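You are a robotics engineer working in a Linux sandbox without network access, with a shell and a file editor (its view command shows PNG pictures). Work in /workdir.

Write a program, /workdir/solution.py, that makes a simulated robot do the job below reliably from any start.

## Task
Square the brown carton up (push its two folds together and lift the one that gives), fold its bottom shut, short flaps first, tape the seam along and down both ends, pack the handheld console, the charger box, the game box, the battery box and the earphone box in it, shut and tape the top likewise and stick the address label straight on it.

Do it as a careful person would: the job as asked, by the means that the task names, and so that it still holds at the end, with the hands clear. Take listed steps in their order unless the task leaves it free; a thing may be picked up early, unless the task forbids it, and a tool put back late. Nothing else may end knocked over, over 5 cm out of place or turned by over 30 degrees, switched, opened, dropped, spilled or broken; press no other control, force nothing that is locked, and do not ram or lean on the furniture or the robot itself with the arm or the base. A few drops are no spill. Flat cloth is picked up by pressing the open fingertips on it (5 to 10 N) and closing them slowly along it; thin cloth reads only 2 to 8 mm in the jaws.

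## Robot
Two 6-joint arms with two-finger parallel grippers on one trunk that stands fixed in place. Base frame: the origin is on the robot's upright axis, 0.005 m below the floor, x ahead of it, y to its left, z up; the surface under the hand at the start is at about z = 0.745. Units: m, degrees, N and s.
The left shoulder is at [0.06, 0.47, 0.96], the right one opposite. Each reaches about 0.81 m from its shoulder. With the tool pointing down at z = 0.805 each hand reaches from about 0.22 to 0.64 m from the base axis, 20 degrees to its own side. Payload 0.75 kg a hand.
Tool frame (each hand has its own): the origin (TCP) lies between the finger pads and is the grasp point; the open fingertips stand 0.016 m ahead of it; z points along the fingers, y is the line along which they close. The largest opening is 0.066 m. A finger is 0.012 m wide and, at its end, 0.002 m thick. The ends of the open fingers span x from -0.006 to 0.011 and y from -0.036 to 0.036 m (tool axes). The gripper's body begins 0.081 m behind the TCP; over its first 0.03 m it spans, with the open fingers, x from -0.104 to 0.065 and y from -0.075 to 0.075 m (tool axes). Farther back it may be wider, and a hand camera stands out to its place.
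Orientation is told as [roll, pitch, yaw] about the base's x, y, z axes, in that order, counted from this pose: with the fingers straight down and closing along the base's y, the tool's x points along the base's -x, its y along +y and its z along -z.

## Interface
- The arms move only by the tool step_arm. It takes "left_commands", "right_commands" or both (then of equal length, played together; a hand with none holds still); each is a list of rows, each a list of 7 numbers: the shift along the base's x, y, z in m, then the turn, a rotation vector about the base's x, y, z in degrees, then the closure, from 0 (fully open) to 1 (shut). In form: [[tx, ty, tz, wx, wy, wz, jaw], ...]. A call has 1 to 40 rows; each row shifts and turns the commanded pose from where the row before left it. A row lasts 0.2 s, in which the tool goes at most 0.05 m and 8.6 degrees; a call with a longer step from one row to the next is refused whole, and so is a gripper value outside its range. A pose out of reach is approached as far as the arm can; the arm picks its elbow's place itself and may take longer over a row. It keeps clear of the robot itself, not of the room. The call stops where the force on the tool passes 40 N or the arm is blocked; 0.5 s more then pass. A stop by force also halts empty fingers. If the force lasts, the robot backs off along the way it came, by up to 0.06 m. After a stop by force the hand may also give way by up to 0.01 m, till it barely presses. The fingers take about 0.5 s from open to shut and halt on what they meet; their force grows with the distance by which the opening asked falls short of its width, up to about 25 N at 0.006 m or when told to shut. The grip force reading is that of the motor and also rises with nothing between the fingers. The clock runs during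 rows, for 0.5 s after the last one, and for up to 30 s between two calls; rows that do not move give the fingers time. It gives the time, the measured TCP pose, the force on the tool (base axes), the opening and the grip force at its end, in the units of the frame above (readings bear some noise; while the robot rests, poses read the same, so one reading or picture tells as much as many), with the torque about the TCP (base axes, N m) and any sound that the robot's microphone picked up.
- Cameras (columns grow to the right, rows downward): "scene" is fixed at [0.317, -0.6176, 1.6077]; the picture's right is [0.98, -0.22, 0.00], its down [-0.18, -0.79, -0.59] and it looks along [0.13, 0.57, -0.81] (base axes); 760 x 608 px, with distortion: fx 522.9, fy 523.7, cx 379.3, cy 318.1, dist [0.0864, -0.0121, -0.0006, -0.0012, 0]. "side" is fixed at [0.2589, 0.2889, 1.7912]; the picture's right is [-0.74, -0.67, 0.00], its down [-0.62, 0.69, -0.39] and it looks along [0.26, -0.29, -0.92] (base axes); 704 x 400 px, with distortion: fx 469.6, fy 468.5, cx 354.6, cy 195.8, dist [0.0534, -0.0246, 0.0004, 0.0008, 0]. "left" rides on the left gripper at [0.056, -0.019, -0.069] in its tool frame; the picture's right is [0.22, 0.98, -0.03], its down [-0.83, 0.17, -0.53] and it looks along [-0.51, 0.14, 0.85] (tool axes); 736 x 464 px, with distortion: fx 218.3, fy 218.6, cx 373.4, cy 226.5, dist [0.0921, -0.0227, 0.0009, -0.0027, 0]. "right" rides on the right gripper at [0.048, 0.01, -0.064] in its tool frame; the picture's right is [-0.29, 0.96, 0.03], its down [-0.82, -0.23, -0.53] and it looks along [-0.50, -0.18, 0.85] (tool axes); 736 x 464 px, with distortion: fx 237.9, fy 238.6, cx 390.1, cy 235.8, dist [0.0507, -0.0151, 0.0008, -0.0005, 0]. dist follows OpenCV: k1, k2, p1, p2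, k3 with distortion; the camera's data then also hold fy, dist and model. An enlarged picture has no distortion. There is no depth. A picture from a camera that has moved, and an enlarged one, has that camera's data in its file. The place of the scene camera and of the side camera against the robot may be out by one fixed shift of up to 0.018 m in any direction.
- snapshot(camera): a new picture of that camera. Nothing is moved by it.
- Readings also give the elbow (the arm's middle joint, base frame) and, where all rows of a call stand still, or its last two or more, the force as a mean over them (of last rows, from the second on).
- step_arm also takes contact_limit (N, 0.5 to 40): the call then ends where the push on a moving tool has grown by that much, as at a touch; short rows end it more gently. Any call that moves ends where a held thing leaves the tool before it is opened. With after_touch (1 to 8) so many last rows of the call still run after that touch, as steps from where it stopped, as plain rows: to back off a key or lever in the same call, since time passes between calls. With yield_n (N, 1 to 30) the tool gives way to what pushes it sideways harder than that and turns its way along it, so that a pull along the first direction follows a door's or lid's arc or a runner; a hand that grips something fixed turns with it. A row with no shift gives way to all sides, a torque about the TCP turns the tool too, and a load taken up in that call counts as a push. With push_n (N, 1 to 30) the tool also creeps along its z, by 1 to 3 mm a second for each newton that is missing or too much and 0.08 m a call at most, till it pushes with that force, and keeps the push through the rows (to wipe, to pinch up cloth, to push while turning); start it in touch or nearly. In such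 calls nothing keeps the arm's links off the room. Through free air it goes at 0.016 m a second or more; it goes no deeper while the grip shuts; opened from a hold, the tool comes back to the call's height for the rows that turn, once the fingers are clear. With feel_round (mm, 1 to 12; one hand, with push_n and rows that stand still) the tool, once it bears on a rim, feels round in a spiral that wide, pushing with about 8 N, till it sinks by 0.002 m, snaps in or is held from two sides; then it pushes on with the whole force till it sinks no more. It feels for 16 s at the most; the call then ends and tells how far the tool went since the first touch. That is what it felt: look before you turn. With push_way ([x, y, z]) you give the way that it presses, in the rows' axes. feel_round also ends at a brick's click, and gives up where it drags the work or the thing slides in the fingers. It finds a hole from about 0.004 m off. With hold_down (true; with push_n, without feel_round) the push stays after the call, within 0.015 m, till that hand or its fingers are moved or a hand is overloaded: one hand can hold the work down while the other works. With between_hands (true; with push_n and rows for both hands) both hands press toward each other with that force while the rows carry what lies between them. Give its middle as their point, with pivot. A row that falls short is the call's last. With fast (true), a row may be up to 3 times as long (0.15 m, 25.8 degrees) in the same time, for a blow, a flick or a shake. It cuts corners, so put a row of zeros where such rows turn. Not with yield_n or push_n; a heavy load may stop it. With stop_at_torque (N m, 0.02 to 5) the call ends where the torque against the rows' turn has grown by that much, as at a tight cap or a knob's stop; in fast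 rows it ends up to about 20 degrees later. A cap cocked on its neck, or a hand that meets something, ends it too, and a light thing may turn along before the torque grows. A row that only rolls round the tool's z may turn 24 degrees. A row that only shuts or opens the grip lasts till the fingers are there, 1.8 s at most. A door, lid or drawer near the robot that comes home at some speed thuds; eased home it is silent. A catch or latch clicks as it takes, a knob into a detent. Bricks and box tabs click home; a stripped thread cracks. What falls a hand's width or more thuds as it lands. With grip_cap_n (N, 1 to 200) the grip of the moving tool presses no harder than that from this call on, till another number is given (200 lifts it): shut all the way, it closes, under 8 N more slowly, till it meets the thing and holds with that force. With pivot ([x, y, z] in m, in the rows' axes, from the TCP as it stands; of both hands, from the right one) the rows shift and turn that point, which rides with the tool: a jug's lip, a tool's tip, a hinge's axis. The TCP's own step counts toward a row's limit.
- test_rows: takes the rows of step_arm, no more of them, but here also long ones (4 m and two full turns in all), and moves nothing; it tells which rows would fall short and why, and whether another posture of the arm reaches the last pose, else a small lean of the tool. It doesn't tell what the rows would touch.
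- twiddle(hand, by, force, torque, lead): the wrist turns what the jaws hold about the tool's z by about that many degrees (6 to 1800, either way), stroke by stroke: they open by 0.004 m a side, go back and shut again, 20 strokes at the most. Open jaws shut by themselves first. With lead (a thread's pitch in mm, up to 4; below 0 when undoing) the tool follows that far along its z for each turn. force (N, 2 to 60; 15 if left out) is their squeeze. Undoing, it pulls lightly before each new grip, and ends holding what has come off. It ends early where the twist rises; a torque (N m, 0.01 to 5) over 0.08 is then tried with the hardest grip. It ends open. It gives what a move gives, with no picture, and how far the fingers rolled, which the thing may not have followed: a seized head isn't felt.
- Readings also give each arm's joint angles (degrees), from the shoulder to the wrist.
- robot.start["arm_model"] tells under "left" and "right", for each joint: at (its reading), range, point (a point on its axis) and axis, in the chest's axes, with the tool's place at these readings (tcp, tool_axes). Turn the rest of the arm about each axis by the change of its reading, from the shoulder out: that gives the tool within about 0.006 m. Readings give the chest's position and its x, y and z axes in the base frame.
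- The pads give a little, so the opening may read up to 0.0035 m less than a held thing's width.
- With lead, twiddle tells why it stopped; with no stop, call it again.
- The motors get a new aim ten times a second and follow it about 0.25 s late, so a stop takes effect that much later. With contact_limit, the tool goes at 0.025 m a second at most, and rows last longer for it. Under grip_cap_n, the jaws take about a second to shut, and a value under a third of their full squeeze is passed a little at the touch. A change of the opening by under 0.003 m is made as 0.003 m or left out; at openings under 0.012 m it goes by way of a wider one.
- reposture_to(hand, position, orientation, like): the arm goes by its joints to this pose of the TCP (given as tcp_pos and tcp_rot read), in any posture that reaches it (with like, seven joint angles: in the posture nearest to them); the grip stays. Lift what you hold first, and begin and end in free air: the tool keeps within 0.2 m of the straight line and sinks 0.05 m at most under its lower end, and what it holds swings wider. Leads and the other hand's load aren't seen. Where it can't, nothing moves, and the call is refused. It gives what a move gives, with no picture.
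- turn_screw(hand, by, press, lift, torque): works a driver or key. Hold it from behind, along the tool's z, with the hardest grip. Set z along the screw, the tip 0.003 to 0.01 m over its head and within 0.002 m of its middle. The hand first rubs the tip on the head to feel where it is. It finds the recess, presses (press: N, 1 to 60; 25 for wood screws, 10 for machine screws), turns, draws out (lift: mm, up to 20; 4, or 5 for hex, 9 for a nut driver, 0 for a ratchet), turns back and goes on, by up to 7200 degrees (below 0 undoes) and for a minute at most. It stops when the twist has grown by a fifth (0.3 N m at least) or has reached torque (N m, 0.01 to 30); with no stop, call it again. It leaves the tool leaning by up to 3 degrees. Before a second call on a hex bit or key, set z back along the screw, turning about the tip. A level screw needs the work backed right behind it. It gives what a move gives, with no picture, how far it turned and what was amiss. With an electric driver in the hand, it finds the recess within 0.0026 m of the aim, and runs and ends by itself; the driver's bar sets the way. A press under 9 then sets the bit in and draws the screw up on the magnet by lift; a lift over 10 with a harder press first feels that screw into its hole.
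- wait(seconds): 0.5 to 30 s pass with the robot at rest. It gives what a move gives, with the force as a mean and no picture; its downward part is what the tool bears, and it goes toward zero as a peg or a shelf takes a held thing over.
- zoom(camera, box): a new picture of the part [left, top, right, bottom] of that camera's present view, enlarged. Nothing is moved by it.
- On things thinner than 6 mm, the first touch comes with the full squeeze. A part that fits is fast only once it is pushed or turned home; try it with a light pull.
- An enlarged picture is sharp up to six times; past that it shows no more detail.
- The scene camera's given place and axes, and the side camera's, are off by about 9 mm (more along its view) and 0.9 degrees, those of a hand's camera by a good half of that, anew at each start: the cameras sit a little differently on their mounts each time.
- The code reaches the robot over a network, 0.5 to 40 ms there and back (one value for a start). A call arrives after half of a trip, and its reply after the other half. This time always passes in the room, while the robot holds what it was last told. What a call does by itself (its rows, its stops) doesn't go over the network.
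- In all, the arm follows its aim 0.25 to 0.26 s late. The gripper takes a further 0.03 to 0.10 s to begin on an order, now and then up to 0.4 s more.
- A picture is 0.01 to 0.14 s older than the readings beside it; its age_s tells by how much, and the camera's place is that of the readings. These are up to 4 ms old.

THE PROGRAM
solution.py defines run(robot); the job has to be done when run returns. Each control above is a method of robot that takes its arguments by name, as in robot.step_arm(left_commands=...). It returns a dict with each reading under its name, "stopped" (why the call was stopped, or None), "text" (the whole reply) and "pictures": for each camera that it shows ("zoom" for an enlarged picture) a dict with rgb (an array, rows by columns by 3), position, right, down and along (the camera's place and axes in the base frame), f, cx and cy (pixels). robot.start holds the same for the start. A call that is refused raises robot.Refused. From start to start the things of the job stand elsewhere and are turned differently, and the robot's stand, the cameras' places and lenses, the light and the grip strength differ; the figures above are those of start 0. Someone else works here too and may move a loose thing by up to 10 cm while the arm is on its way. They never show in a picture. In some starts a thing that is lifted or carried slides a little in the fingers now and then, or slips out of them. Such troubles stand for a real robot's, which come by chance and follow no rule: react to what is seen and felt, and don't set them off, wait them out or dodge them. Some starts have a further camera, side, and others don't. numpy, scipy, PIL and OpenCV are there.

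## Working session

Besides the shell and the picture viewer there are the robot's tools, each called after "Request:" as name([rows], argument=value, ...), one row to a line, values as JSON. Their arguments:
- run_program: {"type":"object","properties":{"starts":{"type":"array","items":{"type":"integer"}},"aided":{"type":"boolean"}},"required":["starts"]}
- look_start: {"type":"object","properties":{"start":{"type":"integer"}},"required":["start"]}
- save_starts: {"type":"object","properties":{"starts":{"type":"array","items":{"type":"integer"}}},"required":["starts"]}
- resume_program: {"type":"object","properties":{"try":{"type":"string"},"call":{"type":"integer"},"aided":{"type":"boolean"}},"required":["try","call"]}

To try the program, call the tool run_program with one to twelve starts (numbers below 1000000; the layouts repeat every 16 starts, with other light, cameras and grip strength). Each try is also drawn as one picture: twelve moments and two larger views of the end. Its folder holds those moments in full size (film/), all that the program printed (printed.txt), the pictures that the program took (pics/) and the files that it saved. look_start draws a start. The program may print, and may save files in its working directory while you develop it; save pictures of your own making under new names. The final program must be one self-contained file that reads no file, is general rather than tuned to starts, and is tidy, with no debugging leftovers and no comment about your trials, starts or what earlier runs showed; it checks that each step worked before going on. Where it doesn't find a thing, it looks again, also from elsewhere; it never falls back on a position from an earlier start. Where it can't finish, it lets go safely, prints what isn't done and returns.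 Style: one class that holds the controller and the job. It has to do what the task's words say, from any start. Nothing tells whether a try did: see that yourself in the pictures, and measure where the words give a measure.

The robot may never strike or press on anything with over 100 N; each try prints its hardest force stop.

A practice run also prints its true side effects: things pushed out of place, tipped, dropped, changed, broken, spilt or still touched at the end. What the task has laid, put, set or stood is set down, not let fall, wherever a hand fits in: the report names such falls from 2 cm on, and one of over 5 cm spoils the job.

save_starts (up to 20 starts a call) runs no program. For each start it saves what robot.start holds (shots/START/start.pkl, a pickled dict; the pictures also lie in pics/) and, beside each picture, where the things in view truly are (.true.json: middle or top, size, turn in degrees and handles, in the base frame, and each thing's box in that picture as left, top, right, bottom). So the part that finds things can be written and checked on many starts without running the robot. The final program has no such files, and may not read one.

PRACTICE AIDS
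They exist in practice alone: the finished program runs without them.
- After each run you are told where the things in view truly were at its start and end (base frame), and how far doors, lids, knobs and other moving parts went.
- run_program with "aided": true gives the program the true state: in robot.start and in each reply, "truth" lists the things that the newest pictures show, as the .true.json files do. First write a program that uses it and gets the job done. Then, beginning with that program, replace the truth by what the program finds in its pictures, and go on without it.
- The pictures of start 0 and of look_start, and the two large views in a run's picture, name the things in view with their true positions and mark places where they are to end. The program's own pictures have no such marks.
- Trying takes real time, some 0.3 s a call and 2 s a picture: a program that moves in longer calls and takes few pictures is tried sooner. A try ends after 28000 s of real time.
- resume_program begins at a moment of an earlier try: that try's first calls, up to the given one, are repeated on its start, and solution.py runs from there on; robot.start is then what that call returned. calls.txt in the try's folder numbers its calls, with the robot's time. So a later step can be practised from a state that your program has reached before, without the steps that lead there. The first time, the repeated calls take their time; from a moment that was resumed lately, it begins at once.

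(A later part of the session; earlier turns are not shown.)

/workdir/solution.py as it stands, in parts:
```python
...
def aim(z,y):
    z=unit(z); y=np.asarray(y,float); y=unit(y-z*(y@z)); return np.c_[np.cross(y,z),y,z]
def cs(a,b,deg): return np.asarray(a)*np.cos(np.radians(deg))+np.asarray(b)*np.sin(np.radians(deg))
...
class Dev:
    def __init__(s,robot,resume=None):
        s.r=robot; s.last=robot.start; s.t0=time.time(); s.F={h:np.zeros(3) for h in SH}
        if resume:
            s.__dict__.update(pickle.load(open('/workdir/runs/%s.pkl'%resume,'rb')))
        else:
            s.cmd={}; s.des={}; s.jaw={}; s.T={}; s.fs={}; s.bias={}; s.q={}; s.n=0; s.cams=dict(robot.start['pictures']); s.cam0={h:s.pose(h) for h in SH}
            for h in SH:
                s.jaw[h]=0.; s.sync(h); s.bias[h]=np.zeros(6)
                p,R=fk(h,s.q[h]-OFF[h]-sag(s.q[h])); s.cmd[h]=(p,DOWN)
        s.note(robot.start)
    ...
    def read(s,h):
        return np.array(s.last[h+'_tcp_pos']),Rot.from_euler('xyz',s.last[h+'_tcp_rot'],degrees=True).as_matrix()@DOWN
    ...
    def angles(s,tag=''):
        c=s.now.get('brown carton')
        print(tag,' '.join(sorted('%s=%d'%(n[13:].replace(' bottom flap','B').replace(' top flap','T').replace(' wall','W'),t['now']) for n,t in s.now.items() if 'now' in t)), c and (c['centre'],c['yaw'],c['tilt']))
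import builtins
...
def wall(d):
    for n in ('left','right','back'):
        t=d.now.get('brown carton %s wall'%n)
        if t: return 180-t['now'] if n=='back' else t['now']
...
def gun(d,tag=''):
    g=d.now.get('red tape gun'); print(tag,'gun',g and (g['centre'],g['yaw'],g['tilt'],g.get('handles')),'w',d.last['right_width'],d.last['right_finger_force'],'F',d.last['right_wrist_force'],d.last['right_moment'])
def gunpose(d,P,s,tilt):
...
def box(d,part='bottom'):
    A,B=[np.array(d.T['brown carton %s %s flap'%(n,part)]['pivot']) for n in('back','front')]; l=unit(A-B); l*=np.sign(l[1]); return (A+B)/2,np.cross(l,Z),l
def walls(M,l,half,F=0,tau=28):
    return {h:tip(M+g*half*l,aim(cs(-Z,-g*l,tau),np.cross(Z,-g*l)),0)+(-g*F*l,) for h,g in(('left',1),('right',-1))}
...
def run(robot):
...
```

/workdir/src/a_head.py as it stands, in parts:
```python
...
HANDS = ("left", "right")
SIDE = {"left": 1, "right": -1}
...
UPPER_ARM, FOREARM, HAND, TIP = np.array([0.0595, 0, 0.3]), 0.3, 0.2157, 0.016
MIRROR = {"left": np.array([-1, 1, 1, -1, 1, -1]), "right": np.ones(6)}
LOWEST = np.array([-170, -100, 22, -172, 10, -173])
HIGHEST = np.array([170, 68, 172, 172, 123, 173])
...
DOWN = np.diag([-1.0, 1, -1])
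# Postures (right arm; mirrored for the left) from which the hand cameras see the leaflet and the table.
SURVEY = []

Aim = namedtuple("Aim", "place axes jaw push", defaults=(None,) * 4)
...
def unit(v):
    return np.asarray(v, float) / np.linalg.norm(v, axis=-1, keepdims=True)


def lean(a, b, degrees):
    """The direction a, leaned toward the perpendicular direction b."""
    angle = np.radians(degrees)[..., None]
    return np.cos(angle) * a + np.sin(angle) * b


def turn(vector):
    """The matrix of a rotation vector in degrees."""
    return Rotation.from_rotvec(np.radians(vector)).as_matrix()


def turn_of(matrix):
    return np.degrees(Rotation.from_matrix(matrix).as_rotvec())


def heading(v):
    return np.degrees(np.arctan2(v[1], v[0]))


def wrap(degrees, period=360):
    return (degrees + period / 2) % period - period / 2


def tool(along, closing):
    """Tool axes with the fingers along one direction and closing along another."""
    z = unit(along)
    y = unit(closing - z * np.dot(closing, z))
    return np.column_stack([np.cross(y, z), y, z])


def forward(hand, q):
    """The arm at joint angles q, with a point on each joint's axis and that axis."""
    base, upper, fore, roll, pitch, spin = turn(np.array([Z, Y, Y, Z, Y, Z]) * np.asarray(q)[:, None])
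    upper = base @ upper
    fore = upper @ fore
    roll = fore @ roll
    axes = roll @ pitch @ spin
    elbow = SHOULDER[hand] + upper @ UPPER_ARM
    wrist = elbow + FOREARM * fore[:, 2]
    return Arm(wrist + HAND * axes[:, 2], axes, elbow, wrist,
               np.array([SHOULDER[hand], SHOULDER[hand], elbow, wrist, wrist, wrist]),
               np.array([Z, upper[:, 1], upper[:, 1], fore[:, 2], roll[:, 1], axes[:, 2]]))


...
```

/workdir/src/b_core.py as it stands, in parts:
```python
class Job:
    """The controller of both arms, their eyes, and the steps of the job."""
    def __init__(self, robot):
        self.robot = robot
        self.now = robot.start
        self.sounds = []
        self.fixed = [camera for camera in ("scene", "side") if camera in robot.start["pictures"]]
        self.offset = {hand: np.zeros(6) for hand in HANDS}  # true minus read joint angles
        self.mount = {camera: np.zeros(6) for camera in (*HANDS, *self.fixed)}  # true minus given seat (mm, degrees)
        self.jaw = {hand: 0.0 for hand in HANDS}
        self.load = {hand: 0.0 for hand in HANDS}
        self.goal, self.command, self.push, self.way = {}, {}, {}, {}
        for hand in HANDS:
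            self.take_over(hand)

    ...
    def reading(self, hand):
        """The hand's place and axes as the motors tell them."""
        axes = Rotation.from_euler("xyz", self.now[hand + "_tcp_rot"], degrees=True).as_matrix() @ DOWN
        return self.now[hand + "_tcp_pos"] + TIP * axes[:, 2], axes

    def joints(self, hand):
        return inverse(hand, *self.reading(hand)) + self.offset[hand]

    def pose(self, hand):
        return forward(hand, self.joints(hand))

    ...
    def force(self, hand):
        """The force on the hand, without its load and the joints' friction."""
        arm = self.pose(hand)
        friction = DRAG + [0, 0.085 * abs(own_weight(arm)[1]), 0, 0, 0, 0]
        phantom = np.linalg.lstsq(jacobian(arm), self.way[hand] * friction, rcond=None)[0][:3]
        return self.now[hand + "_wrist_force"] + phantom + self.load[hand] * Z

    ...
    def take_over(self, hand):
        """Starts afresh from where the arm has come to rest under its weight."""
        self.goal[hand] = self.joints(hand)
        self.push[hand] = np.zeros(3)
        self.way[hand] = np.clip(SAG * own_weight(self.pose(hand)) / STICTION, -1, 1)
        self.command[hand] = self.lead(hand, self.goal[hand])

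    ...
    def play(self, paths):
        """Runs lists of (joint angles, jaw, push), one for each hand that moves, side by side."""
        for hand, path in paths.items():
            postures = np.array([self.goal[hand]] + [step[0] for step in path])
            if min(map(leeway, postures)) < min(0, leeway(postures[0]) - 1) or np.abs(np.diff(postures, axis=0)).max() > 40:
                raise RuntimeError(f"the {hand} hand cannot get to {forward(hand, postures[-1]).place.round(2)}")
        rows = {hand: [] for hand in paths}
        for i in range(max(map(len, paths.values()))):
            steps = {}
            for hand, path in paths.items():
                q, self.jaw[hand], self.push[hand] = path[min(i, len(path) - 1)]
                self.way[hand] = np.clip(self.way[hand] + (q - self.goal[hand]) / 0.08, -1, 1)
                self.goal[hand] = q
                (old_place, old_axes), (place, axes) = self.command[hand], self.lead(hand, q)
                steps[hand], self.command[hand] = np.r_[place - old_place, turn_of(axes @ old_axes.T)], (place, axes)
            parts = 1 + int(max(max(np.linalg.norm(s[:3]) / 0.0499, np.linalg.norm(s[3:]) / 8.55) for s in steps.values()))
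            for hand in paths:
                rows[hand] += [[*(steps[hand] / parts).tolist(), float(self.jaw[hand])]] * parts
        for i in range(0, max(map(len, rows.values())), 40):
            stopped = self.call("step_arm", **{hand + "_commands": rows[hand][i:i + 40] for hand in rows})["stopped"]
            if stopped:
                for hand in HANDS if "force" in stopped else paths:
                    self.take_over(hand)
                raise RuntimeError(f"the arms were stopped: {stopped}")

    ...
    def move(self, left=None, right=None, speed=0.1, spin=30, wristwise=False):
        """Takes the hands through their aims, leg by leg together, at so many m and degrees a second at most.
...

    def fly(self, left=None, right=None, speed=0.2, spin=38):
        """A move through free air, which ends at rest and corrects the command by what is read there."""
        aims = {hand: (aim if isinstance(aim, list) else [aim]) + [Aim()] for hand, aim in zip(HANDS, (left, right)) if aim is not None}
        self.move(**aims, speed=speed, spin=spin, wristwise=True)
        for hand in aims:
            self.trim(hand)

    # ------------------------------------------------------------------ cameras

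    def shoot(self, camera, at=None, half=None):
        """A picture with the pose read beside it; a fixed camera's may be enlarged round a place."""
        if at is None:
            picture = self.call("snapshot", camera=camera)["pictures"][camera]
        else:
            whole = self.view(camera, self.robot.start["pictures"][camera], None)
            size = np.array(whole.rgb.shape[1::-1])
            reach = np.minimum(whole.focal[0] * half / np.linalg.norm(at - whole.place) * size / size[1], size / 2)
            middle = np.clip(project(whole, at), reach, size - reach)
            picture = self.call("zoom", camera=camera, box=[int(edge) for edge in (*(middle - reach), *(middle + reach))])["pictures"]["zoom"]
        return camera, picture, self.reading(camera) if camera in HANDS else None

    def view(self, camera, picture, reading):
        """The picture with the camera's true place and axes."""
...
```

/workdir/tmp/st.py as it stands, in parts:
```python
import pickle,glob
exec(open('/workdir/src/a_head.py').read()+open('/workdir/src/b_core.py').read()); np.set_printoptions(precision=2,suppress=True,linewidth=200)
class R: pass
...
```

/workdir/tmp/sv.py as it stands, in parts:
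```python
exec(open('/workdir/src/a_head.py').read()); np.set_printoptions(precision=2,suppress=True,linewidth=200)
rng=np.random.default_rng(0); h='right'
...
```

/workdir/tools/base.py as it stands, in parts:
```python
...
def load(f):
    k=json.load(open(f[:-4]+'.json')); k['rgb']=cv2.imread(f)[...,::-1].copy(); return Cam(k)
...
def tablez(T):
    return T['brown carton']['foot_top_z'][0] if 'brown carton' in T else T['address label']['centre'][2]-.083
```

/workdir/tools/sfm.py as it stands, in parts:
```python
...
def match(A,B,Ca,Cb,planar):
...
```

```bash
cd /workdir && python3 - <<'E'
s=open('src/a_head.py').read()
s=s.replace('''SURVEY = []
''','''SURVEY = [(75, -10, 110, -45, 65, 40), (60, 5, 135, -115, 40, 105), (80, 10, 135, -80, 85, 20), (40, 20, 100, -80, 40, -40),
          (80, -5, 120, -85, 60, -130), (0, -25, 140, 45, 25, -150), (-15, 0, 110, 70, 60, -110), (-10, 15, 60, 30, 95, -125),
          (20, 25, 95, 95, 30, -60), (-15, -30, 130, 65, 95, -5), (20, 20, 80, 70, 45, 75), (-5, -25, 135, 105, 45, 125)]

# The carton: its walls and flaps, and the spots (x, y, heading of the seam) where both hands reach it.
LONG, SHORT, DEEP, FLAP = 0.224, 0.153, 0.101, 0.075
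LYING, ABREAST, ASLANT = (0.45, 0.06, -90), (0.425, 0.055, -90), (0.43, 0.0, -38)

# The tape gun in its own axes: toward the roller, toward the roll's side, and up as it lies.
ROLLER, ROLL, GRIP = np.array([0.1415, -0.0505, 0]), np.array([0.037, 0.009, 0]), np.array([-0.036, -0.017, -0.012])
GUN_WEIGHT, GUN_GIVE = 4.5, 7.5  # N; degrees per N m in the fingers
''')
s=s.replace('''def forward(hand, q):''','''def level(yaw):
    """The level directions along a heading and to the left of it."""
    return lean(X, Y, yaw), lean(Y, -X, yaw)


def facing(way, tilt, roll=0):
    """Tool axes that point down and, by the tilt, along a level way, with the fingers spread across it."""
    return turn(roll * way) @ tool(lean(-Z, way, tilt), np.cross(Z, way))


def forward(hand, q):''')
open('src/a_head.py','w').write(s)
s=open('src/b_core.py').read()
s=s.replace('''        self.fixed = [camera for camera in ("scene", "side") if camera in robot.start["pictures"]]
''','''        self.first = {camera: (camera, picture, self.reading(camera) if camera in HANDS else None)
                      for camera, picture in robot.start["pictures"].items()}
        self.fixed = [camera for camera in self.first if camera not in HANDS]
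''').replace('self.view(camera, self.robot.start["pictures"][camera], None)','self.view(*self.first[camera])')
s=s.replace('''    # ------------------------------------------------------------------ cameras
''','''    def together(self, pairs, **pace):
        """Takes both hands through a list of (left aim, right aim)."""
        self.move(*map(list, zip(*pairs)), **pace)

    def shifted(self, hand, by, jaw=None):
        """The aim that lies so far from the present one, without any push."""
        return Aim(forward(hand, self.goal[hand]).place + by, None, jaw, 0)

    def grip(self, hand, jaw, seconds=0.8):
        self.move(**{hand: [Aim(jaw=jaw)] * round(seconds / 0.2)})

    # ------------------------------------------------------------------ cameras
''')
open('src/b_core.py','w').write(s)
E
cat > src/c_see.py <<'E'

    def vantage(self, hand, eye, at):
        """The aim at which the hand's camera looks from one place at another."""
        _, picture, (place, axes) = self.first[hand]
        way = unit(at - eye)
        turned = tool(way, np.cross(Z, way)) @ tool(picture["along"] @ axes, Y).T
        return Aim(eye - turned @ ((picture["position"] - place) @ axes), turned, 0, 0)

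    def stand_back(self, at, hands=HANDS):
        """Takes the hands up and to their sides, from where they look at a place."""
        self.fly(**{hand: self.vantage(hand, np.array([0.3, 0.03 + 0.25 * SIDE[hand], 1.13]), at) for hand in hands})

    def look(self, at, half, hands=HANDS):
        """Views of a place from the hands and from the fixed cameras."""
        return [self.view(*self.shoot(hand)) for hand in hands] + [self.view(*self.shoot(camera, at, half)) for camera in self.fixed]

    def survey(self):
        """Learns where the hands and the cameras truly are."""
        self.fly(*[Aim(np.array([0.33, 0.35 * SIDE[hand], 1.05]), DOWN) for hand in HANDS])
        shots = []
        for posture in SURVEY:
            self.fly(*[Aim(*forward(hand, MIRROR[hand] * posture)[:2]) for hand in HANDS])
            shots += [self.shoot(hand) for hand in HANDS]
        self.fly(*[Aim(np.array([0.25, 0.55 * SIDE[hand], 1.05]), DOWN) for hand in HANDS])
        for camera in self.fixed:
            shots.append(self.shoot(camera))
            shots += [self.shoot(camera, np.array(at), 0.2) for at in ((0.8, 0.04, 0.87), (0.5, 0.42, 0.75), (0.42, -0.32, 0.78), (0.45, 0.03, 0.75))]
        self.adjust(shots)
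        self.overview = [self.view(*shot) for shot in shots if shot[0] in self.fixed]
E
cat > src/d_job.py <<'E'

    # ------------------------------------------------------------------ squaring up

    def on_table(self, spot, height=0.0):
        """The place above a spot, with the level directions along its heading and to the left of that."""
        return np.array([spot[0], spot[1], self.table + height]), *level(spot[2])

    def make_room(self):
        """Slides the flat carton to where the fingers can get down beside both folds."""
        def pressing(spot, height, force):
            middle, u, _ = self.on_table(spot, height)
            return Aim(middle - 0.05 * u, facing(u, 10), 0, -force * Z), Aim(middle + 0.19 * u, facing(-u, 10), 0, -force * Z)

        for _ in range(3):
            start, end = self.sleeve[:3], self.roomiest()
            if np.abs((end - start) * [1, 1, 0.002]).max() < 0.005:
                return
            self.fly(*pressing(start, 0.04, 0))
            self.together([pressing(start, 0.01, 0), *[pressing(spot, 0.01, 5) for spot in np.linspace(start, end, 4)],
                           pressing(end, 0.01, 0), pressing(end, 0.05, 0)], speed=0.05, spin=15)
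            self.sleeve[:3] = end
            self.see_sleeve()

    def open_sleeve(self):
        """Pushes the two folds together and lifts the right one, which gives."""
        def at_folds(apart, height, force=0, lift=0.0):
            middle, u, _ = self.on_table(start, height)
            return (Aim(middle - (0.117 + apart) * u + lift / 10 * Z, facing(u, 12), 0, force * (u - Z / 5)),
                    Aim(middle + (0.267 + apart) * u + (lift + 0.001) * Z, facing(-u, -8), 0, -force * u - min(force, 3) * Z))

        def opened(angle, force, share):
            middle, u, _ = self.on_table(start + share * (LYING - start))
            foot, top = middle - 0.117 * u + 0.003 * Z, middle + 0.117 * u + 0.15 * lean(u, Z, angle) - 0.006 * Z
            way = unit(top - foot)
            return Aim(foot, facing(u, max(12, angle - 42)), 0, force * way), Aim(top, facing(-u, -8), 0, -force * way)

        self.make_room()
        start = self.sleeve[:3].copy()
        self.fly(*at_folds(0.006, 0.09))
        self.fly(*at_folds(0.006, 0.02), speed=0.1)
        self.together([at_folds(0.006, 0.001), at_folds(0, 0.001), at_folds(0, 0.001, 22)], speed=0.03)
        self.together([at_folds(0, 0.001, force, lift) for force, lift in ((26, 0.006), (30, 0.012), (34, 0.016))], speed=0.015)
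        self.together([opened(*stage) for stage in ((8, 24, 0), (12, 18, 0), (20, 14, 0), (30, 10, 0), (40, 8, 0.1), (55, 7, 0.6), (70, 6, 1))], speed=0.04, spin=15)
        self.call("wait", seconds=2)
        self.together([opened(*stage) for stage in ((55, 2, 1), (40, 0, 1), (30, 0, 1))], speed=0.05)
        self.move(self.shifted("left", 0.1 * Z + 0.02 * Y), self.shifted("right", 0.06 * Z - 0.03 * Y))
        self.sleeve = np.array([*LYING, 30.0])
        self.see_sleeve()

    def square_sleeve(self):
        """Holds the lowest flap down and bends the walls past square, so that they spring back to square."""
        middle, u, away = self.on_table(self.sleeve)
        flap, holding = middle - 0.113 * away + 0.03 * u, facing(away, 48)

        def at_wall(angle, off=0.0):
            return Aim(middle + 0.11 * u + np.interp(angle, (30, 75), (0.15, 0.135)) * lean(u, Z, angle) + 0.008 * lean(-Z, u, angle) + off * u, facing(-u, 12), 0)

        angle = self.sleeve[3]
        self.fly([Aim(flap - 0.05 * away + 0.14 * Z, holding), Aim(flap - 0.03 * away + 0.025 * Z)], at_wall(max(angle, 35), 0.025))
        self.move([Aim(flap + 0.012 * Z), Aim(flap + 0.003 * Z, push=-9 * Z)], at_wall(angle - 3, 0.012), speed=0.05)
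        self.move(right=[at_wall(a) for a in (*np.linspace(angle, 125, 12), 125, 125, 110, 95, 80)], speed=0.08)
        self.move([Aim(flap + 0.02 * Z, push=0), Aim(flap + 0.03 * Z - 0.04 * away), Aim(flap + 0.14 * Z - 0.06 * away)], self.shifted("right", 0.05 * u + 0.05 * Z))
        self.sleeve[3] = 90
        self.see_sleeve()

    def stand_up(self):
        """Takes the sleeve by its upper bottom flap and stands it bottom up."""
        middle, u, away = self.on_table(self.sleeve)
        edge = middle + 0.125 * away
        flap, axes = middle + SHORT * lean(u, Z, self.sleeve[3]) + 0.002 * Z - 0.1 * away - 0.015 * u, tool(lean(away, u, 32), Z)

        def carried(angle, lift):
            end, _, across = self.on_table(ABREAST)
            share = angle / 90
            turned = turn(share * (ABREAST[2] - self.sleeve[2]) * Z) @ turn(-1.02 * angle * u)
            return Aim(edge + share * (end - SHORT / 2 * across - edge) + lift * Z + turned @ (flap - edge), turned @ axes)

        self.fly([Aim(flap - 0.07 * away + 0.07 * Z, axes, 0.2), Aim(flap - 0.06 * away)])
        self.move(Aim(flap), speed=0.07)
        self.grip("left", 1)
        self.move([carried(*stage) for stage in ((15, 0), (40, 0), (65, 0.01), (90, 0.03))])
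        self.move(carried(90, 0), speed=0.05)
        self.grip("left", 0.2, 0.6)
        self.move(self.shifted("left", 0.05 * Z - 0.04 * u))
        self.carton, self.rim = np.array([*ABREAST, 0, 0, 0, 0, 0.0]), 0.175
        self.see_carton()

    # ------------------------------------------------------------------ flaps

    def fold_short_flaps(self):
        """Folds both short flaps at once, then bends them far in so that they stay down."""
        middle, e, _ = self.on_table(self.carton, self.rim - 0.002)

        def spread(angle):
            return [Aim(middle - LONG / 2 * way + 0.058 * lean(Z, way, angle) - 0.005 * lean(way, -Z, angle), facing(way, 60), 0) for way in (e, -e)]

        def pointed(angle, radius=0.055):
            tilt = np.interp(angle, (90, 150), (25, 12))
            return [Aim(middle - LONG / 2 * way + radius * lean(Z, way, angle) - 0.002 * lean(way, -Z, angle) + 0.02 * np.cross(Z, e),
                        turn(15 * e) @ tool(lean(-Z, way, tilt), -e), 1) for way in (e, -e)]

        self.fly(*[[aim._replace(place=aim.place + 0.05 * Z), aim] for aim in spread(-30)])
        self.together([spread(angle) for angle in (*range(-15, 100, 10), 95, 95, 70, 45, 20)], speed=0.06)
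        self.fly(*pointed(0, 0.085))
        self.together([pointed(angle) for angle in range(20, 151, 10)], speed=0.06)
        self.call("wait", seconds=4)
        self.together([pointed(angle) for angle in range(135, 0, -20)])
        self.carton[4:6] = 84
        self.see_carton()

    def clamp(self, spot, height, apart=0.0, force=0):
        """The aims of the open hands against the carton's end walls."""
        middle, e, _ = self.on_table(spot, height)
        roll = np.interp(spot[2], (-90, -35), (5, 35))
        return [Aim(middle - (LONG / 2 + 0.004 + apart) * way, facing(way, 30, by), 0, force * way) for way, by in ((e, 0), (-e, -roll))]

    def slide_to(self, spot):
        """Slides and turns the carton between both hands."""
        start, height = self.carton[:3], self.rim - 0.04
        self.fly(*map(list, zip(self.clamp(start, height + 0.1, 0.04), self.clamp(start, height, 0.018))))
        self.together([self.clamp(start, height), *[self.clamp(at, height, 0, 10) for at in np.linspace(start, spot, 8)],
                       self.clamp(spot, height), self.clamp(spot, height, 0.02)], speed=0.06, spin=25)
        self.together([self.clamp(spot, height + 0.1, 0.03)])
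        self.carton[:3] = spot
        self.see_carton()

    def fold_long_flaps(self):
        """Folds both long flaps at once and holds them down till their creases have set."""
        middle, e, across = self.on_table(self.carton, self.rim + 0.002)

        def spread(angle, off=0.0):
            return [Aim(middle - 0.05 * e - (SHORT / 2 + off) * way + 0.055 * lean(Z, way, angle) - 0.005 * lean(way, -Z, angle),
                        facing(way, np.interp(angle, (-90, -30, 0), (85, 60, 50))), 0) for way in (-across, across)]

        first = min(self.carton[6:]) - 25
        self.fly(*[[aim._replace(place=aim.place + 0.06 * Z), aim] for aim in spread(first, 0.01 - first / 4000)])
        self.together([spread(angle) for angle in np.linspace(first, 90, 16)], speed=0.06)
        self.call("wait", seconds=4)
        self.together([spread(angle) for angle in (70, 45, 20)])
        self.carton[6:] = 50
        self.see_carton()

    # ------------------------------------------------------------------ tape

    def at_gun(self, height=0.0, back=0.0):
        """The aim at which the right hand has the handle of the gun as it lies."""
        middle, a, b = self.on_table(self.gun, 0.037 + height)
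        axes = tool(lean(-Z, a, 20), -b)
        return Aim(middle + GRIP @ np.array([a, b, Z]) - back * axes[:, 2], axes)

    def take_gun(self):
        self.see_gun()
        self.fly(right=[self.at_gun(0.1, 0.06)._replace(jaw=0.45), self.at_gun(0, 0.06)])
        self.move(right=self.at_gun(), speed=0.06)
        self.grip("right", 1)
        hand, (middle, a, b) = self.pose("right"), self.on_table(self.gun, 0.037)
        self.held = (middle - hand.place) @ hand.axes, hand.axes.T @ np.column_stack([a, b, Z])
        self.load["right"] = GUN_WEIGHT
        self.move(right=[self.at_gun(0.02), self.at_gun(0.22)])

    def rolling(self, along, height, tilt, push=0 * Z):
        """The aim that sets the gun's roller so far along the seam and above the rim, with its handle tilted toward the near end."""
        middle, e, across = self.on_table(self.carton, self.rim + height)
        gun = np.column_stack([lean(-Z, e, tilt), lean(e, Z, tilt), -across])
        axes = gun @ self.held[1].T
        roller = middle + along * e
        place = roller - gun @ ROLLER - axes @ self.held[0]
        torque = np.cross(roller - place, push) + np.cross(roller + gun @ (0.7 * ROLL - ROLLER) - place, GUN_WEIGHT * Z)
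        return Aim(place, turn(GUN_GIVE * (torque @ across) * across) @ axes, 1, push)

    def tape(self):
        """Rolls tape up the far end, along the seam and down the near end, while the left hand holds the flaps shut."""
        self.take_gun()
        middle, e, across = self.on_table(self.carton, self.rim + 0.006)
        self.fly(right=self.rolling(0.18, 0.03, -20))
        self.see_gun_in_hand()
        astride, aside = middle - 0.05 * e, middle - 0.045 * e + 0.055 * across
        self.fly(Aim(astride + 0.08 * Z, facing(e, 35), 0), self.rolling(0.145, -0.05, -50))
        self.move([Aim(astride + 0.02 * Z), Aim(astride, push=-16 * Z)], speed=0.06)
        pace = dict(speed=0.04, spin=20)
        self.move([Aim(), Aim(push=6 * e - 16 * Z)], [self.rolling(0.125, -0.05, -50), self.rolling(0.125, -0.05, -50, -7 * e)], **pace)
        self.move(right=[self.rolling(0.124, 0.002, -45, -7 * e), self.rolling(0.121, 0.014, -35, -6 * e), self.rolling(0.117, 0.024, -25, -3 * e)], **pace)
        self.move(Aim(push=-14 * Z), [self.rolling(0.107, 0.022, -15), self.rolling(0.105, 0.016, -5, -8 * Z), self.rolling(0.06, 0.016, 10, -8 * Z)], **pace)
        self.move(Aim(astride + 0.03 * Z, push=0), speed=0.05)
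        self.fly(Aim(aside + 0.03 * Z, facing(-across, 35)))
        self.move([Aim(aside + 0.003 * Z), Aim(aside, push=-15 * Z)], speed=0.05)
        self.move(right=[self.rolling(-0.06, 0.016, 15, -8 * Z), self.rolling(-0.105, 0.016, 25, -8 * Z)], **pace)
        self.move(right=[self.rolling(-0.12, 0.016, 35, -7 * Z), self.rolling(-0.13, 0.01, 45, -4 * Z), self.rolling(-0.13, -0.006, 52)], **pace)
        self.move(Aim(push=-6 * e - 16 * Z), self.rolling(-0.125, -0.008, 57, 7 * e), **pace)
        self.move(right=self.rolling(-0.125, -0.05, 57, 7 * e), **pace)
        self.move(right=[self.rolling(-0.125, -0.05, 45, 6 * e), self.rolling(-0.127, -0.05, 33, 4 * e)], **pace)
        self.move(Aim(push=-14 * Z), self.rolling(-0.15, -0.05, 33), **pace)
        self.move(right=self.rolling(-0.16, 0.05, 20))
        self.move(self.shifted("left", 0.06 * Z))
        self.put_gun_back()
        self.carton[4:] = 90
        self.see_carton()

    def put_gun_back(self):
        self.fly(right=[self.rolling(0.15, 0.06, -10), self.at_gun(0.22), self.at_gun(0.03)])
        self.move(right=self.at_gun(0.002), speed=0.03)
        self.load["right"] = 0
        self.move(right=self.at_gun())
        self.grip("right", 0.45)
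        self.move(right=[self.at_gun(0, 0.06), self.at_gun(0.1, 0.06)])

    # ------------------------------------------------------------------ packing

    def turn_over(self):
        """Lifts the carton between both hands and rolls it onto its bottom."""
        start = self.carton[:3]

        def rolled(angle, lift, apart=0.0, force=0):
            middle, e, _ = self.on_table(start + angle / 180 * (ABREAST - start), np.interp(angle, (0, 180), (0.115, 0.064)) + lift)
            slope = np.interp(angle, (0, 180), (25, -25))
            return [Aim(middle - (LONG / 2 + 0.003 + apart) * way, turn(angle * e) @ facing(way, 90 - slope) @ turn(180 * Z), 0, force * way) for way in (e, -e)]

        self.fly(*map(list, zip(rolled(0, 0.1, 0.05), rolled(0, 0, 0.02))))
        self.together([rolled(0, 0), rolled(0, 0, 0, 10), rolled(0, 0.04, 0, 10)], speed=0.05)
        self.together([rolled(angle, 0.04 + angle / 5000, 0, 10) for angle in range(15, 181, 15)], spin=30)
        self.together([rolled(180, 0, 0, 10), rolled(180, 0), rolled(180, 0, 0.02)], speed=0.04)
        self.together([rolled(180, 0.15, 0.04)])
        self.carton, self.rim = np.array([*ABREAST, 0, 0, 0, 0, 0.0]), 0.104
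        self.see_carton()

    def splay_long_flaps(self):
        """Bends the long flaps far out, to make room for the hand."""
        middle, e, across = self.on_table(self.carton, self.rim + 0.002)

        def pulling(angle, radius=0.058):
            return [Aim(middle + SHORT / 2 * way + radius * lean(Z, way, angle), tool(lean(-Z, side * e, 40) + out * way, across), 1)
                    for way, side, out in ((across, 1, 0.15), (-across, -1, 0))]

        self.fly(*pulling(-15, 0.11))
        self.together([pulling(angle) for angle in range(-25, 126, 15)], speed=0.08)
        self.call("wait", seconds=3)
        self.together([pulling(angle) for angle in (100, 70, 40)] + [pulling(20, 0.12)])
        self.carton[6:] = -70
        self.see_carton()
E
cat > dev/harness.py <<'E'


# ======================= development harness (not part of the final program)
import pickle, time, builtins, traceback, os
np.set_printoptions(precision=3, suppress=True, linewidth=220)
_LOG = open('log.txt', 'w')
def print(*a, **k): builtins.print(*a, **k, file=_LOG, flush=True)
def r(v, k=1, n=0): return np.round(np.asarray(v, float) * k, n).astype(int if n == 0 else float).tolist()
SHORTN = lambda n: n[13:].replace(' bottom flap', 'B').replace(' top flap', 'T').replace(' wall', 'W')

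class Dev(Job):
    verbose = False
    def __init__(s, robot, resume=None):
        if resume:
            s.__dict__.update(pickle.load(open('/workdir/runs/%s.pkl' % resume, 'rb'))); s.robot = robot; s.now = robot.start; s.T = {}
        else:
            s.n = 0; s.T = {}; s.ever = {}; s.stage = 'start'; s.looks = 0; s.note(robot.start); Job.__init__(s, robot)
    def save(s, tag):
        pickle.dump({k: v for k, v in s.__dict__.items() if k not in ('robot', 'now', 'verbose')}, open(tag + '.pkl', 'wb'))
        print('== %s call %d t %.0f cpu %.0f' % (tag, s.n, s.now['time'], time.process_time()))
    def note(s, reply):
        for t in reply.get('truth') or []: s.T[t['name']] = s.ever[t['name']] = t
    def call(s, control, **kw):
        if control in ('step_arm',): s.T = {}
        k = len(s.sounds); reply = Job.call(s, control, **kw); s.n += 1; s.note(reply)
        if reply.get('stopped'): print('  STOP', s.n, reply['stopped'])
        if s.sounds[k:]: print('  heard', s.n, s.sounds[k:])
        if s.verbose and control == 'step_arm': s.show([h for h in HANDS if h + '_commands' in kw])
        return reply
    def show(s, hands=HANDS):
        o = []
        for h in hands:
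            a, g = s.pose(h), forward(h, s.goal[h])
            o += [h[0], r(a.place, 1e3), 'err', r(a.place - g.place, 1e3), 'F', r(s.force(h)), 'w', r(s.width(h), 1e3), 'q3', r(s.goal[h][2])]
        print('  ', s.n, *o, s.state())
    def state(s):
        o = ' '.join(sorted('%s=%d' % (SHORTN(n), t['now']) for n, t in s.T.items() if 'now' in t and abs(t['now']) > .9))
        c = s.T.get('brown carton')
        return o + (' C%s %d/%d' % (r(c['centre'], 1e3), c['yaw'], c['tilt']) if c else '')
    def adjust(s, shots):
        c = Job.adjust(s, shots); print('adjust', c, s.offset); return c
    def look(s, at, half, *a, **k):
        views = Job.look(s, at, half, *a, **k); s.keep(views, at=at, half=half); return views
    def keep(s, views, **k):
        s.looks += 1
        if DRY: return
        state = {n: getattr(s, n) for n in ('table', 'sleeve', 'carton', 'rim', 'gun', 'held', 'label', 'subject') if hasattr(s, n)}
        pickle.dump(dict(k, views=[tuple(v._replace(rgb=cv2.imencode('.png', v.rgb)[1])) for v in views], truth=dict(s.T), ever=dict(s.ever), q={h: s.joints(h) for h in HANDS},
                         width={h: s.width(h) for h in HANDS}, stage=s.stage, state=state), open('look_%03d_%s.pkl' % (s.looks, s.stage), 'wb'))
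    def peek(s, at=None, half=.2, cameras=('scene',)):
        for c in cameras: s.shoot(c, *(() if c in HANDS else (s.on_table(s.carton, s.rim)[0] if at is None else at, half)))
    # ---- truth
    def true_sleeve(s):
        c = s.T.get('brown carton'); w = [180 - t['now'] if 'back' in n else t['now'] for n, t in s.T.items() if n.endswith(' wall')]
        if not w: return None
        if c: return np.array([*c['centre'][:2], c['yaw'], w[0]])
        for n, k in (('left', -.11), ('right', .11), ('back', 0)):
            t = s.T.get('brown carton %s wall' % n)
            if t:
                yaw = wrap(heading(t['axis']), 180) - 90; u = level(yaw)[0]
                return np.array([*(t['centre'] - u * (k + (.15 if n == 'back' else .075) * np.cos(np.radians(w[0]))))[:2], yaw, w[0]])
    def true_carton(s):
        part = 'bottom' if s.rim > .14 else 'top'; F = {n: s.T.get('brown carton %s %s flap' % (n, part)) for n in ('left', 'right', 'back', 'front')}
        out = s.carton.copy(); g = s.on_table(out)[0]; ys = {0: [], 90: []}; cs = []
        for n, t in F.items():
            if t: k = 90 * (n in ('left', 'right')); ys[k].append(out[2] + wrap(heading(t['axis']) - k - out[2], 180))
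        if not (ys[0] or ys[90]): return None
        out[2] = np.mean(ys[0] or ys[90]); out[3] = np.mean(ys[90] or ys[0]) - out[2]; e, l = level(out[2])[0], level(out[2] + out[3])[1]
        for n, t in F.items():
            if t:
                short = n in ('left', 'right'); w = e if short else l; sg = np.sign((t['pivot'] - g) @ w)
                cs.append(t['pivot'] - sg * w * (LONG if short else SHORT) / 2); out[(4 + (sg > 0)) if short else (6 + (sg < 0))] = t['now']
        out[:2] = np.mean(cs, 0)[:2]; return out

class Aided(Dev):
    def survey(s):
        if QUICK or DRY: s.offset = dict(left=np.array([.34, -.02, -.23, -.5, 1.92, 1.9]), right=np.array([1.22, .03, .09, -3.47, .5, -1.14])); [s.take_over(h) for h in HANDS]
        else: Job.survey(s); s.keep(s.overview); del s.overview
    def see_table(s):
        s.table = s.ever['address label']['centre'][2] - .083
        s.fly(s.vantage('left', np.array([.3, .35, 1.13]), np.array([.5, .4, .75])), s.vantage('right', np.array([.27, -.25, 1.13]), np.array([.43, -.3, .75])))
        s.keep([s.view(*s.shoot(h)) for h in HANDS])
        s.sleeve = np.array([.45, .1, -90, 2]); s.see_sleeve()
        print({n: (t['centre'], t['yaw'], t['size']) for n, t in s.ever.items() if 'board' in n or 'gun' in n})
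    def roomiest(s):
        if not hasattr(s, 'room'): s.room = s.sleeve[:3] + [0, .04, 0]
        return s.room
    def see_sleeve(s):
        m, u, _ = s.on_table(s.sleeve); at = m + .075 * lean(u, Z, s.sleeve[3]); s.stand_back(at); s.look(at, .22)
        t = None if DRY else s.true_sleeve(); print('  sleeve', s.sleeve, '->', t)
        if t is not None: s.sleeve = t
    def see_carton(s):
        at = s.on_table(s.carton, s.rim)[0]; s.stand_back(at); s.look(at, .2)
        t = None if DRY else s.true_carton(); print('  carton', s.carton, '->', t, s.state())
        if t is not None: s.carton = t
    def see_gun(s):
        at = np.array([.43, -.26, s.table + .04]); s.fly(right=s.vantage('right', np.array([.28, -.25, 1.1]), at)); s.look(at, .18, ['right'])
        t = s.ever.get('red tape gun') or dict(centre=[.45, -.258], yaw=-1); s.gun = np.array([*t['centre'][:2], t['yaw']]); print('  gun', s.gun, 'red tape gun' in s.T)
    def true_held(s):
        g = s.T.get('red tape gun')
        if not g or DRY: return None
        p, R = s.pose('right')[:2]; G = (g['centre'] - p) @ R; H = (g['handles'][0] - p) @ R; A = s.held[1]
        return G, Rotation.align_vectors([H - G], [A @ [-.094, -.0172, 0]])[0].as_matrix() @ A
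    def see_gun_in_hand(s):
        at = s.pose('right').place - .1 * Z; s.fly(s.vantage('left', np.array([.4, .1, 1.08]), at)); s.look(at, .18); t = s.true_held()
        print('  held', t and (r((t[0] - s.held[0]) @ s.held[1], 1e3), r(turn_of(t[1] @ s.held[1].T) @ s.held[1], 1, 1)))
        if t: s.held = t
    def state(s):
        o = Dev.state(s)
        if s.load['right'] > 3 and s.true_held():
            G, A = s.true_held(); p, R = s.pose('right')[:2]; c = s.true_carton(); m, e, l = s.on_table(s.carton if c is None else c, s.rim)
            o = 'roller %s slip %s box %s' % (r(np.array([e, l, Z]) @ (p + R @ (G + A @ ROLLER) - m), 1e3), r(turn_of(A @ s.held[1].T) @ s.held[1]), None if c is None else r(c * [1e3, 1e3, 1, 1, 1, 1, 1, 1]))
        return o

def drive(s, stages, first=None, last=None, verbose=()):
    names = [n for n, _ in stages]
    try:
        for n, f in stages[names.index(first) if first else 0: names.index(last) + 1 if last else None]:
            s.stage = n; s.verbose = n in verbose and not DRY; s.save(n); f()
        s.save('end')
    except Exception: print(traceback.format_exc()[-700:]); s.show()

def chain(s):
    return [('survey', s.survey), ('table', s.see_table), ('open', s.open_sleeve), ('square', s.square_sleeve), ('stand', s.stand_up), ('short1', s.fold_short_flaps),
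            ('slide1', lambda: s.slide_to(ASLANT)), ('long1', s.fold_long_flaps), ('tape1', s.tape), ('slide2', lambda: s.slide_to(ABREAST)), ('flip', s.turn_over),
            ('splay', s.splay_long_flaps), ('short2', s.fold_short_flaps), ('slide3', lambda: s.slide_to(ASLANT)), ('long2', s.fold_long_flaps), ('tape2', s.tape)]
DRY = bool(os.environ.get('DRY')); QUICK = False
E
cat > tools/build.sh <<'E'
#!/bin/bash
# build.sh 'python lines for run(robot)'  -> solution.py with harness
cd /workdir; cat src/a_head.py src/b_core.py src/c_see.py src/d_job.py dev/harness.py > solution.py; echo "def run(robot):" >> solution.py; echo "$1" | sed 's/^/    /' >> solution.py
E
chmod +x tools/build.sh
cat > tools/dry2.py <<'E'
"""kinematic dry run of solution.py (new structure): dry2.py start ; prints per stage the tightest figures"""
import sys,os,glob,runpy,pickle,json,numpy as np
os.environ['DRY']='1'; os.chdir('/workdir/tmp'); G={'__name__':'sol'}; exec(compile(open('/workdir/solution.py').read(),'/workdir/solution.py','exec'),G); globals().update({k:v for k,v in G.items() if k not in('print','__name__')})
st=pickle.load(open(f'/workdir/shots/{sys.argv[1]}/start.pkl','rb'))
T={t['name']:t for f in glob.glob(f'/workdir/shots/{sys.argv[1]}/pics/*.true.json') for t in json.load(open(f))['things']}
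box=lambda x,y,z:[[a,b,-c] for a in np.linspace(*x,3) for b in np.linspace(*y,5) for c in z]
BODY=np.array(box((-.02,.02),(-.076,.076),(.095,.115))+box((.045,.065),(-.02,.02),(.09,.11))+box((-.113,-.06),(-.025,.025),(.11,.155))+box((-.03,.03),(-.03,.03),(.15,.2,.25)))
S={}; J=[]
class R:
    class Refused(Exception): pass
    t=0; start=dict(st,truth=list(T.values()))
    def out(s):
        o=dict(st,truth=list(T.values()),time=s.t,pictures=dict(st['pictures'],zoom=st['pictures']['scene']))
        for h in HANDS:
            if J:
                j=J[0]; a=forward(h,j.goal[h]-j.offset[h]); o[h+'_tcp_pos']=a.place-TIP*a.axes[:,2]; o[h+'_tcp_rot']=Rotation.from_matrix(a.axes@DOWN).as_euler('xyz',degrees=True); o[h+'_width']=getattr(j,'expect',0) or .066*(1-j.jaw[h])
        return o
    def step_arm(s,**k): s.t+=.2*max(len(v) for v in k.values() if isinstance(v,list))+.5; return s.out()
    def __getattr__(s,n): return lambda **k:s.out()
play=Job.play
def spy(j,paths,*a,**k):
    J[:]=[j]; d=S.setdefault(j.stage,{})
    def low(k,v):
        if k not in d or v<d[k][0]: d[k]=(round(float(v)),j.n+1)
    for i in range(max(map(len,paths.values()))):
        P={}
        for h in HANDS:
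            q=paths[h][min(i,len(paths[h])-1)][0] if h in paths else j.goal[h]; A=forward(h,q); P[h]=A.place+BODY@A.axes.T
            low(h[0]+'q3',q[2]); low(h[0]+'q5',q[4]); low(h[0]+'lim',min((q-LOWEST)[[0,1,3,5]].min(),(HIGHEST-q).min())); low(h[0]+'z',1e3*(P[h][:,2]-np.where(P[h][:,0]<.18,.833,getattr(j,'table',.74))).min())
        low('gap',1e3*np.linalg.norm(P['left'][:,None]-P['right'],axis=2).min())
    try: play(j,paths,*a,**k)
    except RuntimeError as e:
        print('!!',j.stage,j.n+1,e)
        for h,p in paths.items():
            if h in str(e): print(np.round([j.goal[h]]+[s[0] for s in p][::max(1,len(p)//8)]+[p[-1][0]]).astype(int).tolist())
            j.goal[h],j.jaw[h],j.push[h]=p[-1]
        j.call('wait')
Job.play=spy; Dev.save=lambda s,t:None
rb=R(); run(rb)
for k,d in S.items(): print(k,' '.join('%s=%d@%d'%(n,*v) for n,v in d.items() if v[0]<{'q3':52,'q5':22,'lim':10,'z':50,'ap':70}[n[1:]]))
print('t',round(rb.t)); os.system('grep -A12 -E "Traceback|File" /workdir/tmp/log.txt')
E
tools/build.sh "s=Aided(robot); drive(s,chain(s))"; python3 tools/dry2.py 9
```

```text
!! long1 69 the right hand cannot get to [ 0.32 -0.06  0.96]
[[43, 2, 86, 10, 77, -21], [47, -1, 90, 4, 71, -13], [54, -4, 99, -8, 57, 1], [60, -6, 107, -19, 44, 16], [62, -7, 114, -31, 31, 31], [62, -7, 120, -43, 17, 46], [62, -6, 122, -55, 10, 60], [62, -5, 123, -69, 10, 74], [62, -4, 124, -83, 10, 88], [62, -2, 125, -97, 10, 102], [62, -1, 127, -110, 10, 115], [61, 0, 127, -124, 9, 129], [61, 0, 127, -124, 9, 129]]
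!! long1 70 the right hand cannot get to [0.38 0.01 0.92]
[[61, 0, 127, -124, 9, 129], [61, 1, 126, -123, 9, 128], [61, 3, 122, -105, 7, 110], [60, 3, 120, -74, 7, 78], [60, 4, 117, -48, 9, 53], [60, 7, 111, -25, 14, 30], [59, 11, 106, -23, 14, 27], [59, 15, 103, -24, 13, 27], [59, 18, 102, -27, 11, 31], [59, 20, 102, -33, 9, 36]]
!! tape1 96 the right hand cannot get to [ 0.49 -0.03  1.11]
[[19, 27, 73, 75, 42, -55], [21, 25, 74, 74, 40, -57], [23, 23, 77, 71, 36, -59], [25, 20, 79, 69, 33, -61], [28, 18, 81, 66, 28, -64], [31, 16, 84, 62, 23, -66], [33, 15, 85, 60, 20, -65], [35, 14, 87, 57, 18, -64], [38, 13, 88, 52, 15, -60], [40, 12, 89, 45, 13, -55], [43, 12, 90, 34, 10, -46], [45, 11, 90, 18, 9, -31], [45, 11, 90, 18, 9, -31]]
!! long2 165 the left hand cannot get to [0.49 0.16 0.84]
[[-38, -2, 92, -10, 86, 34], [-36, 0, 90, -13, 87, 37], [-23, 22, 79, -36, 96, 65], [-16, 46, 64, -58, 104, 92], [-14, 68, 43, -76, 110, 114], [-14, 70, 42, -76, 110, 115], [-14, 71, 41, -76, 110, 115], [-14, 73, 40, -76, 110, 116], [-14, 75, 38, -75, 110, 116], [-14, 76, 37, -75, 110, 117], [-14, 76, 37, -75, 110, 117]]
!! long2 166 the right hand cannot get to [0.38 0.01 0.85]
[[64, 39, 143, -168, 87, -180], [64, 39, 143, -168, 87, -180], [64, 39, 142, -168, 86, -180], [64, 39, 140, -168, 85, 180], [63, 39, 139, -169, 83, 180], [63, 39, 138, -169, 82, 179], [63, 39, 137, -169, 81, 179], [62, 17, 135, -166, 39, 173], [60, 13, 120, -125, 8, 130], [59, 23, 107, -87, 5, 91], [59, 29, 105, -121, 6, 125]]
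!! tape2 192 the right hand cannot get to [ 0.49 -0.03  1.04]
[[19, 31, 81, 88, 40, -72], [21, 29, 82, 88, 38, -75], [23, 27, 85, 88, 34, -79], [25, 24, 87, 88, 30, -84], [28, 22, 90, 90, 25, -91], [31, 20, 92, 92, 20, -99], [33, 19, 94, 95, 18, -103], [35, 18, 95, 99, 15, -107], [38, 17, 96, 104, 12, -114], [40, 16, 97, 111, 9, -122], [43, 16, 98, 123, 7, -135], [45, 15, 99, 146, 5, -160], [45, 15, 99, 146, 5, -160]]
!! tape2 196 the right hand cannot get to [0.32 0.1  1.04]
[[45, 15, 99, 146, 5, -160], [46, 15, 99, 152, 5, -165], [49, 15, 99, -168, 5, 156], [52, 15, 99, -138, 6, 126], [55, 15, 99, -122, 9, 111], [58, 15, 99, -112, 11, 101], [61, 16, 98, -106, 14, 96], [64, 16, 97, -101, 17, 91], [70, 19, 94, -96, 24, 84], [76, 22, 90, -92, 30, 78]]
table 
open gap=56@10
square lz=-38@32 rq3=24@31 rlim=6@31 gap=64@31
stand lq3=46@41 lq5=15@41 lz=21@38
short1 gap=43@53
slide1 rq3=43@63
long1 lq3=43@69 rq5=7@70 gap=66@70
tape1 lq3=49@107 rq5=8@100 gap=35@98
slide2 rq3=39@119
flip lz=43@130 rz=43@130
splay gap=43@137
short2 gap=43@149
slide3 lq5=11@158
long2 lq3=37@165 llim=-8@166 lz=39@165 rq5=5@166 rlim=-7@165 rz=-67@165 gap=66@166
tape2 rq5=4@196 rlim=-6@196 rz=22@199 gap=29@194
t 363
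```

```bash
cd /workdir && cat > tools/sub.py <<'E'
def sub(f,*pairs):
    f='/workdir/'+f; s=open(f).read()
    for a,b in zip(pairs[::2],pairs[1::2]):
        assert s.count(a)==1,(s.count(a),a); s=s.replace(a,b)
    open(f,'w').write(s)
def method(f,text):
    """replace (or append) whole methods/functions given in text"""
    import re
    f='/workdir/'+f; s=open(f).read(); ind=re.search(r'^( *)def ',text,re.M).group(1)
    for part in re.split(r'^(?=%sdef )'%ind,text,flags=re.M):
        if not part.strip(): continue
        name=re.match(r' *def (\w+)',part).group(1); part=part.rstrip('\n')+'\n'
        m=list(re.finditer(r'^%sdef %s\(.*\n(?:(?:\n)*%s .*\n)*'%(ind,name,ind),s,re.M))
        s=s[:m[-1].start()]+part+s[m[-1].end():] if m else s.rstrip('\n')+('\n\n' if ind else '\n\n\n')+part
    open(f,'w').write(s)
E
python3 - <<'E'
exec(open('/workdir/tools/sub.py').read())
sub('src/d_job.py','facing(away, 48)','facing(away, 51)',
'+ off * u, facing(-u, 12), 0)','+ off * u,\n                       facing(-u, np.interp(angle, (55, 125), (8, 45))), 0)',
'Aim(flap + 0.03 * Z - 0.04 * away), Aim(flap + 0.14 * Z - 0.06 * away)]','Aim(flap + 0.08 * Z - 0.025 * away), Aim(flap + 0.17 * Z - 0.07 * away)]',
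'[Aim(flap - 0.05 * away + 0.14 * Z, holding), Aim(flap - 0.03 * away + 0.025 * Z)]','[Aim(flap - 0.05 * away + 0.14 * Z, holding), Aim(flap - 0.015 * away + 0.025 * Z)]',
'''            return [Aim(middle - 0.05 * e - (SHORT / 2 + off) * way + 0.055 * lean(Z, way, angle) - 0.005 * lean(way, -Z, angle),
                        facing(way, np.interp(angle, (-90, -30, 0), (85, 60, 50))), 0) for way in (-across, across)]

        first = min(self.carton[6:]) - 25
        self.fly(*[[aim._replace(place=aim.place + 0.06 * Z), aim] for aim in spread(first, 0.01 - first / 4000)])
''','''            return [Aim(middle + along * e - (SHORT / 2 + off) * way + FLAP * lean(Z, way, angle) - 0.022 * lean(Z, way, max(angle, 17 - tilt) + 13),
                        facing(way, tilt), 0) for way, along, tilt in ((-across, -0.05, 58), (across, -0.015, 27))]

        first = min(self.carton[6:]) - 5
        self.fly(*[[aim._replace(place=aim.place + 0.035 * Z), aim] for aim in spread(first, 0.02)])
''',
'tool(lean(-Z, a, 20), -b)','tool(lean(-Z, a, 35), -b)',
'''        roll = np.interp(spot[2], (-90, -35), (5, 35))
        return [Aim(middle - (LONG / 2 + 0.004 + apart) * way, facing(way, 30, by), 0, force * way) for way, by in ((e, 0), (-e, -roll))]''',
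'''        roll = np.interp(spot[2], (-90, -35), (0, 38))
        return [Aim(middle - (LONG / 2 + 0.004 + apart) * way, facing(way, 26, -share * roll), 0, force * way) for way, share in ((e, 0.6), (-e, 1))]''',
'height + 0.1, 0.04','height + 0.06, 0.025','height + 0.1, 0.03','height + 0.06, 0.025')
sub('src/a_head.py','-0.017, -0.012])','-0.017, -0.014])')
E
tools/build.sh "s=Aided(robot); drive(s,chain(s))"; python3 tools/dry2.py 9
for a in "0.42, -0.02, -35" "0.43, -0.025, -38"; do echo $a; sed -i -E "s/\(0\.4[0-9]*, -?0\.0[0-9]*, -3[0-9]\)/($a)/" solution.py; python3 tools/dry2.py 9 | grep -E "^(slide|long|tape|!!)"; done
```

```text
table 
open gap=56@10
square lz=9@30
stand lq3=46@41 lq5=15@41 lz=21@38
short1 gap=43@53
slide1 
long1 lq3=49@69 gap=29@70
tape1 lq3=49@107 rq3=31@86 rlim=6@92 rz=48@83 gap=30@98
slide2 
flip lz=43@130 rz=43@130
splay gap=43@137
short2 gap=43@149
slide3 lq5=16@158
long2 rq5=19@165 gap=29@166
tape2 rq3=36@189 rq5=21@192 rlim=1@188 rz=32@199 gap=25@194
t 385
0.42, -0.02, -35
!! tape1 92 the right hand cannot get to [ 0.68 -0.18  0.95]
!! tape2 188 the right hand cannot get to [ 0.68 -0.18  0.88]
slide1 
long1 gap=29@70
tape1 rq3=20@92 rlim=0@92 rz=48@83 gap=30@98
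slide2 
slide3 lq5=13@158
long2 rq5=18@165 gap=29@166
tape2 rq3=27@188 rq5=19@196 rlim=-3@188 rz=32@199 gap=26@194
0.43, -0.025, -38
slide1 
long1 lq3=43@69 gap=29@70
tape1 lq3=41@113 rq3=35@92 rlim=8@93 rz=48@83 gap=32@98
slide2 
slide3 lq5=16@158
long2 lq3=47@165 llim=7@165 rq5=18@165 gap=29@166
tape2 rq3=39@189 rq5=20@196 rlim=3@189 rz=32@199 gap=27@194
```

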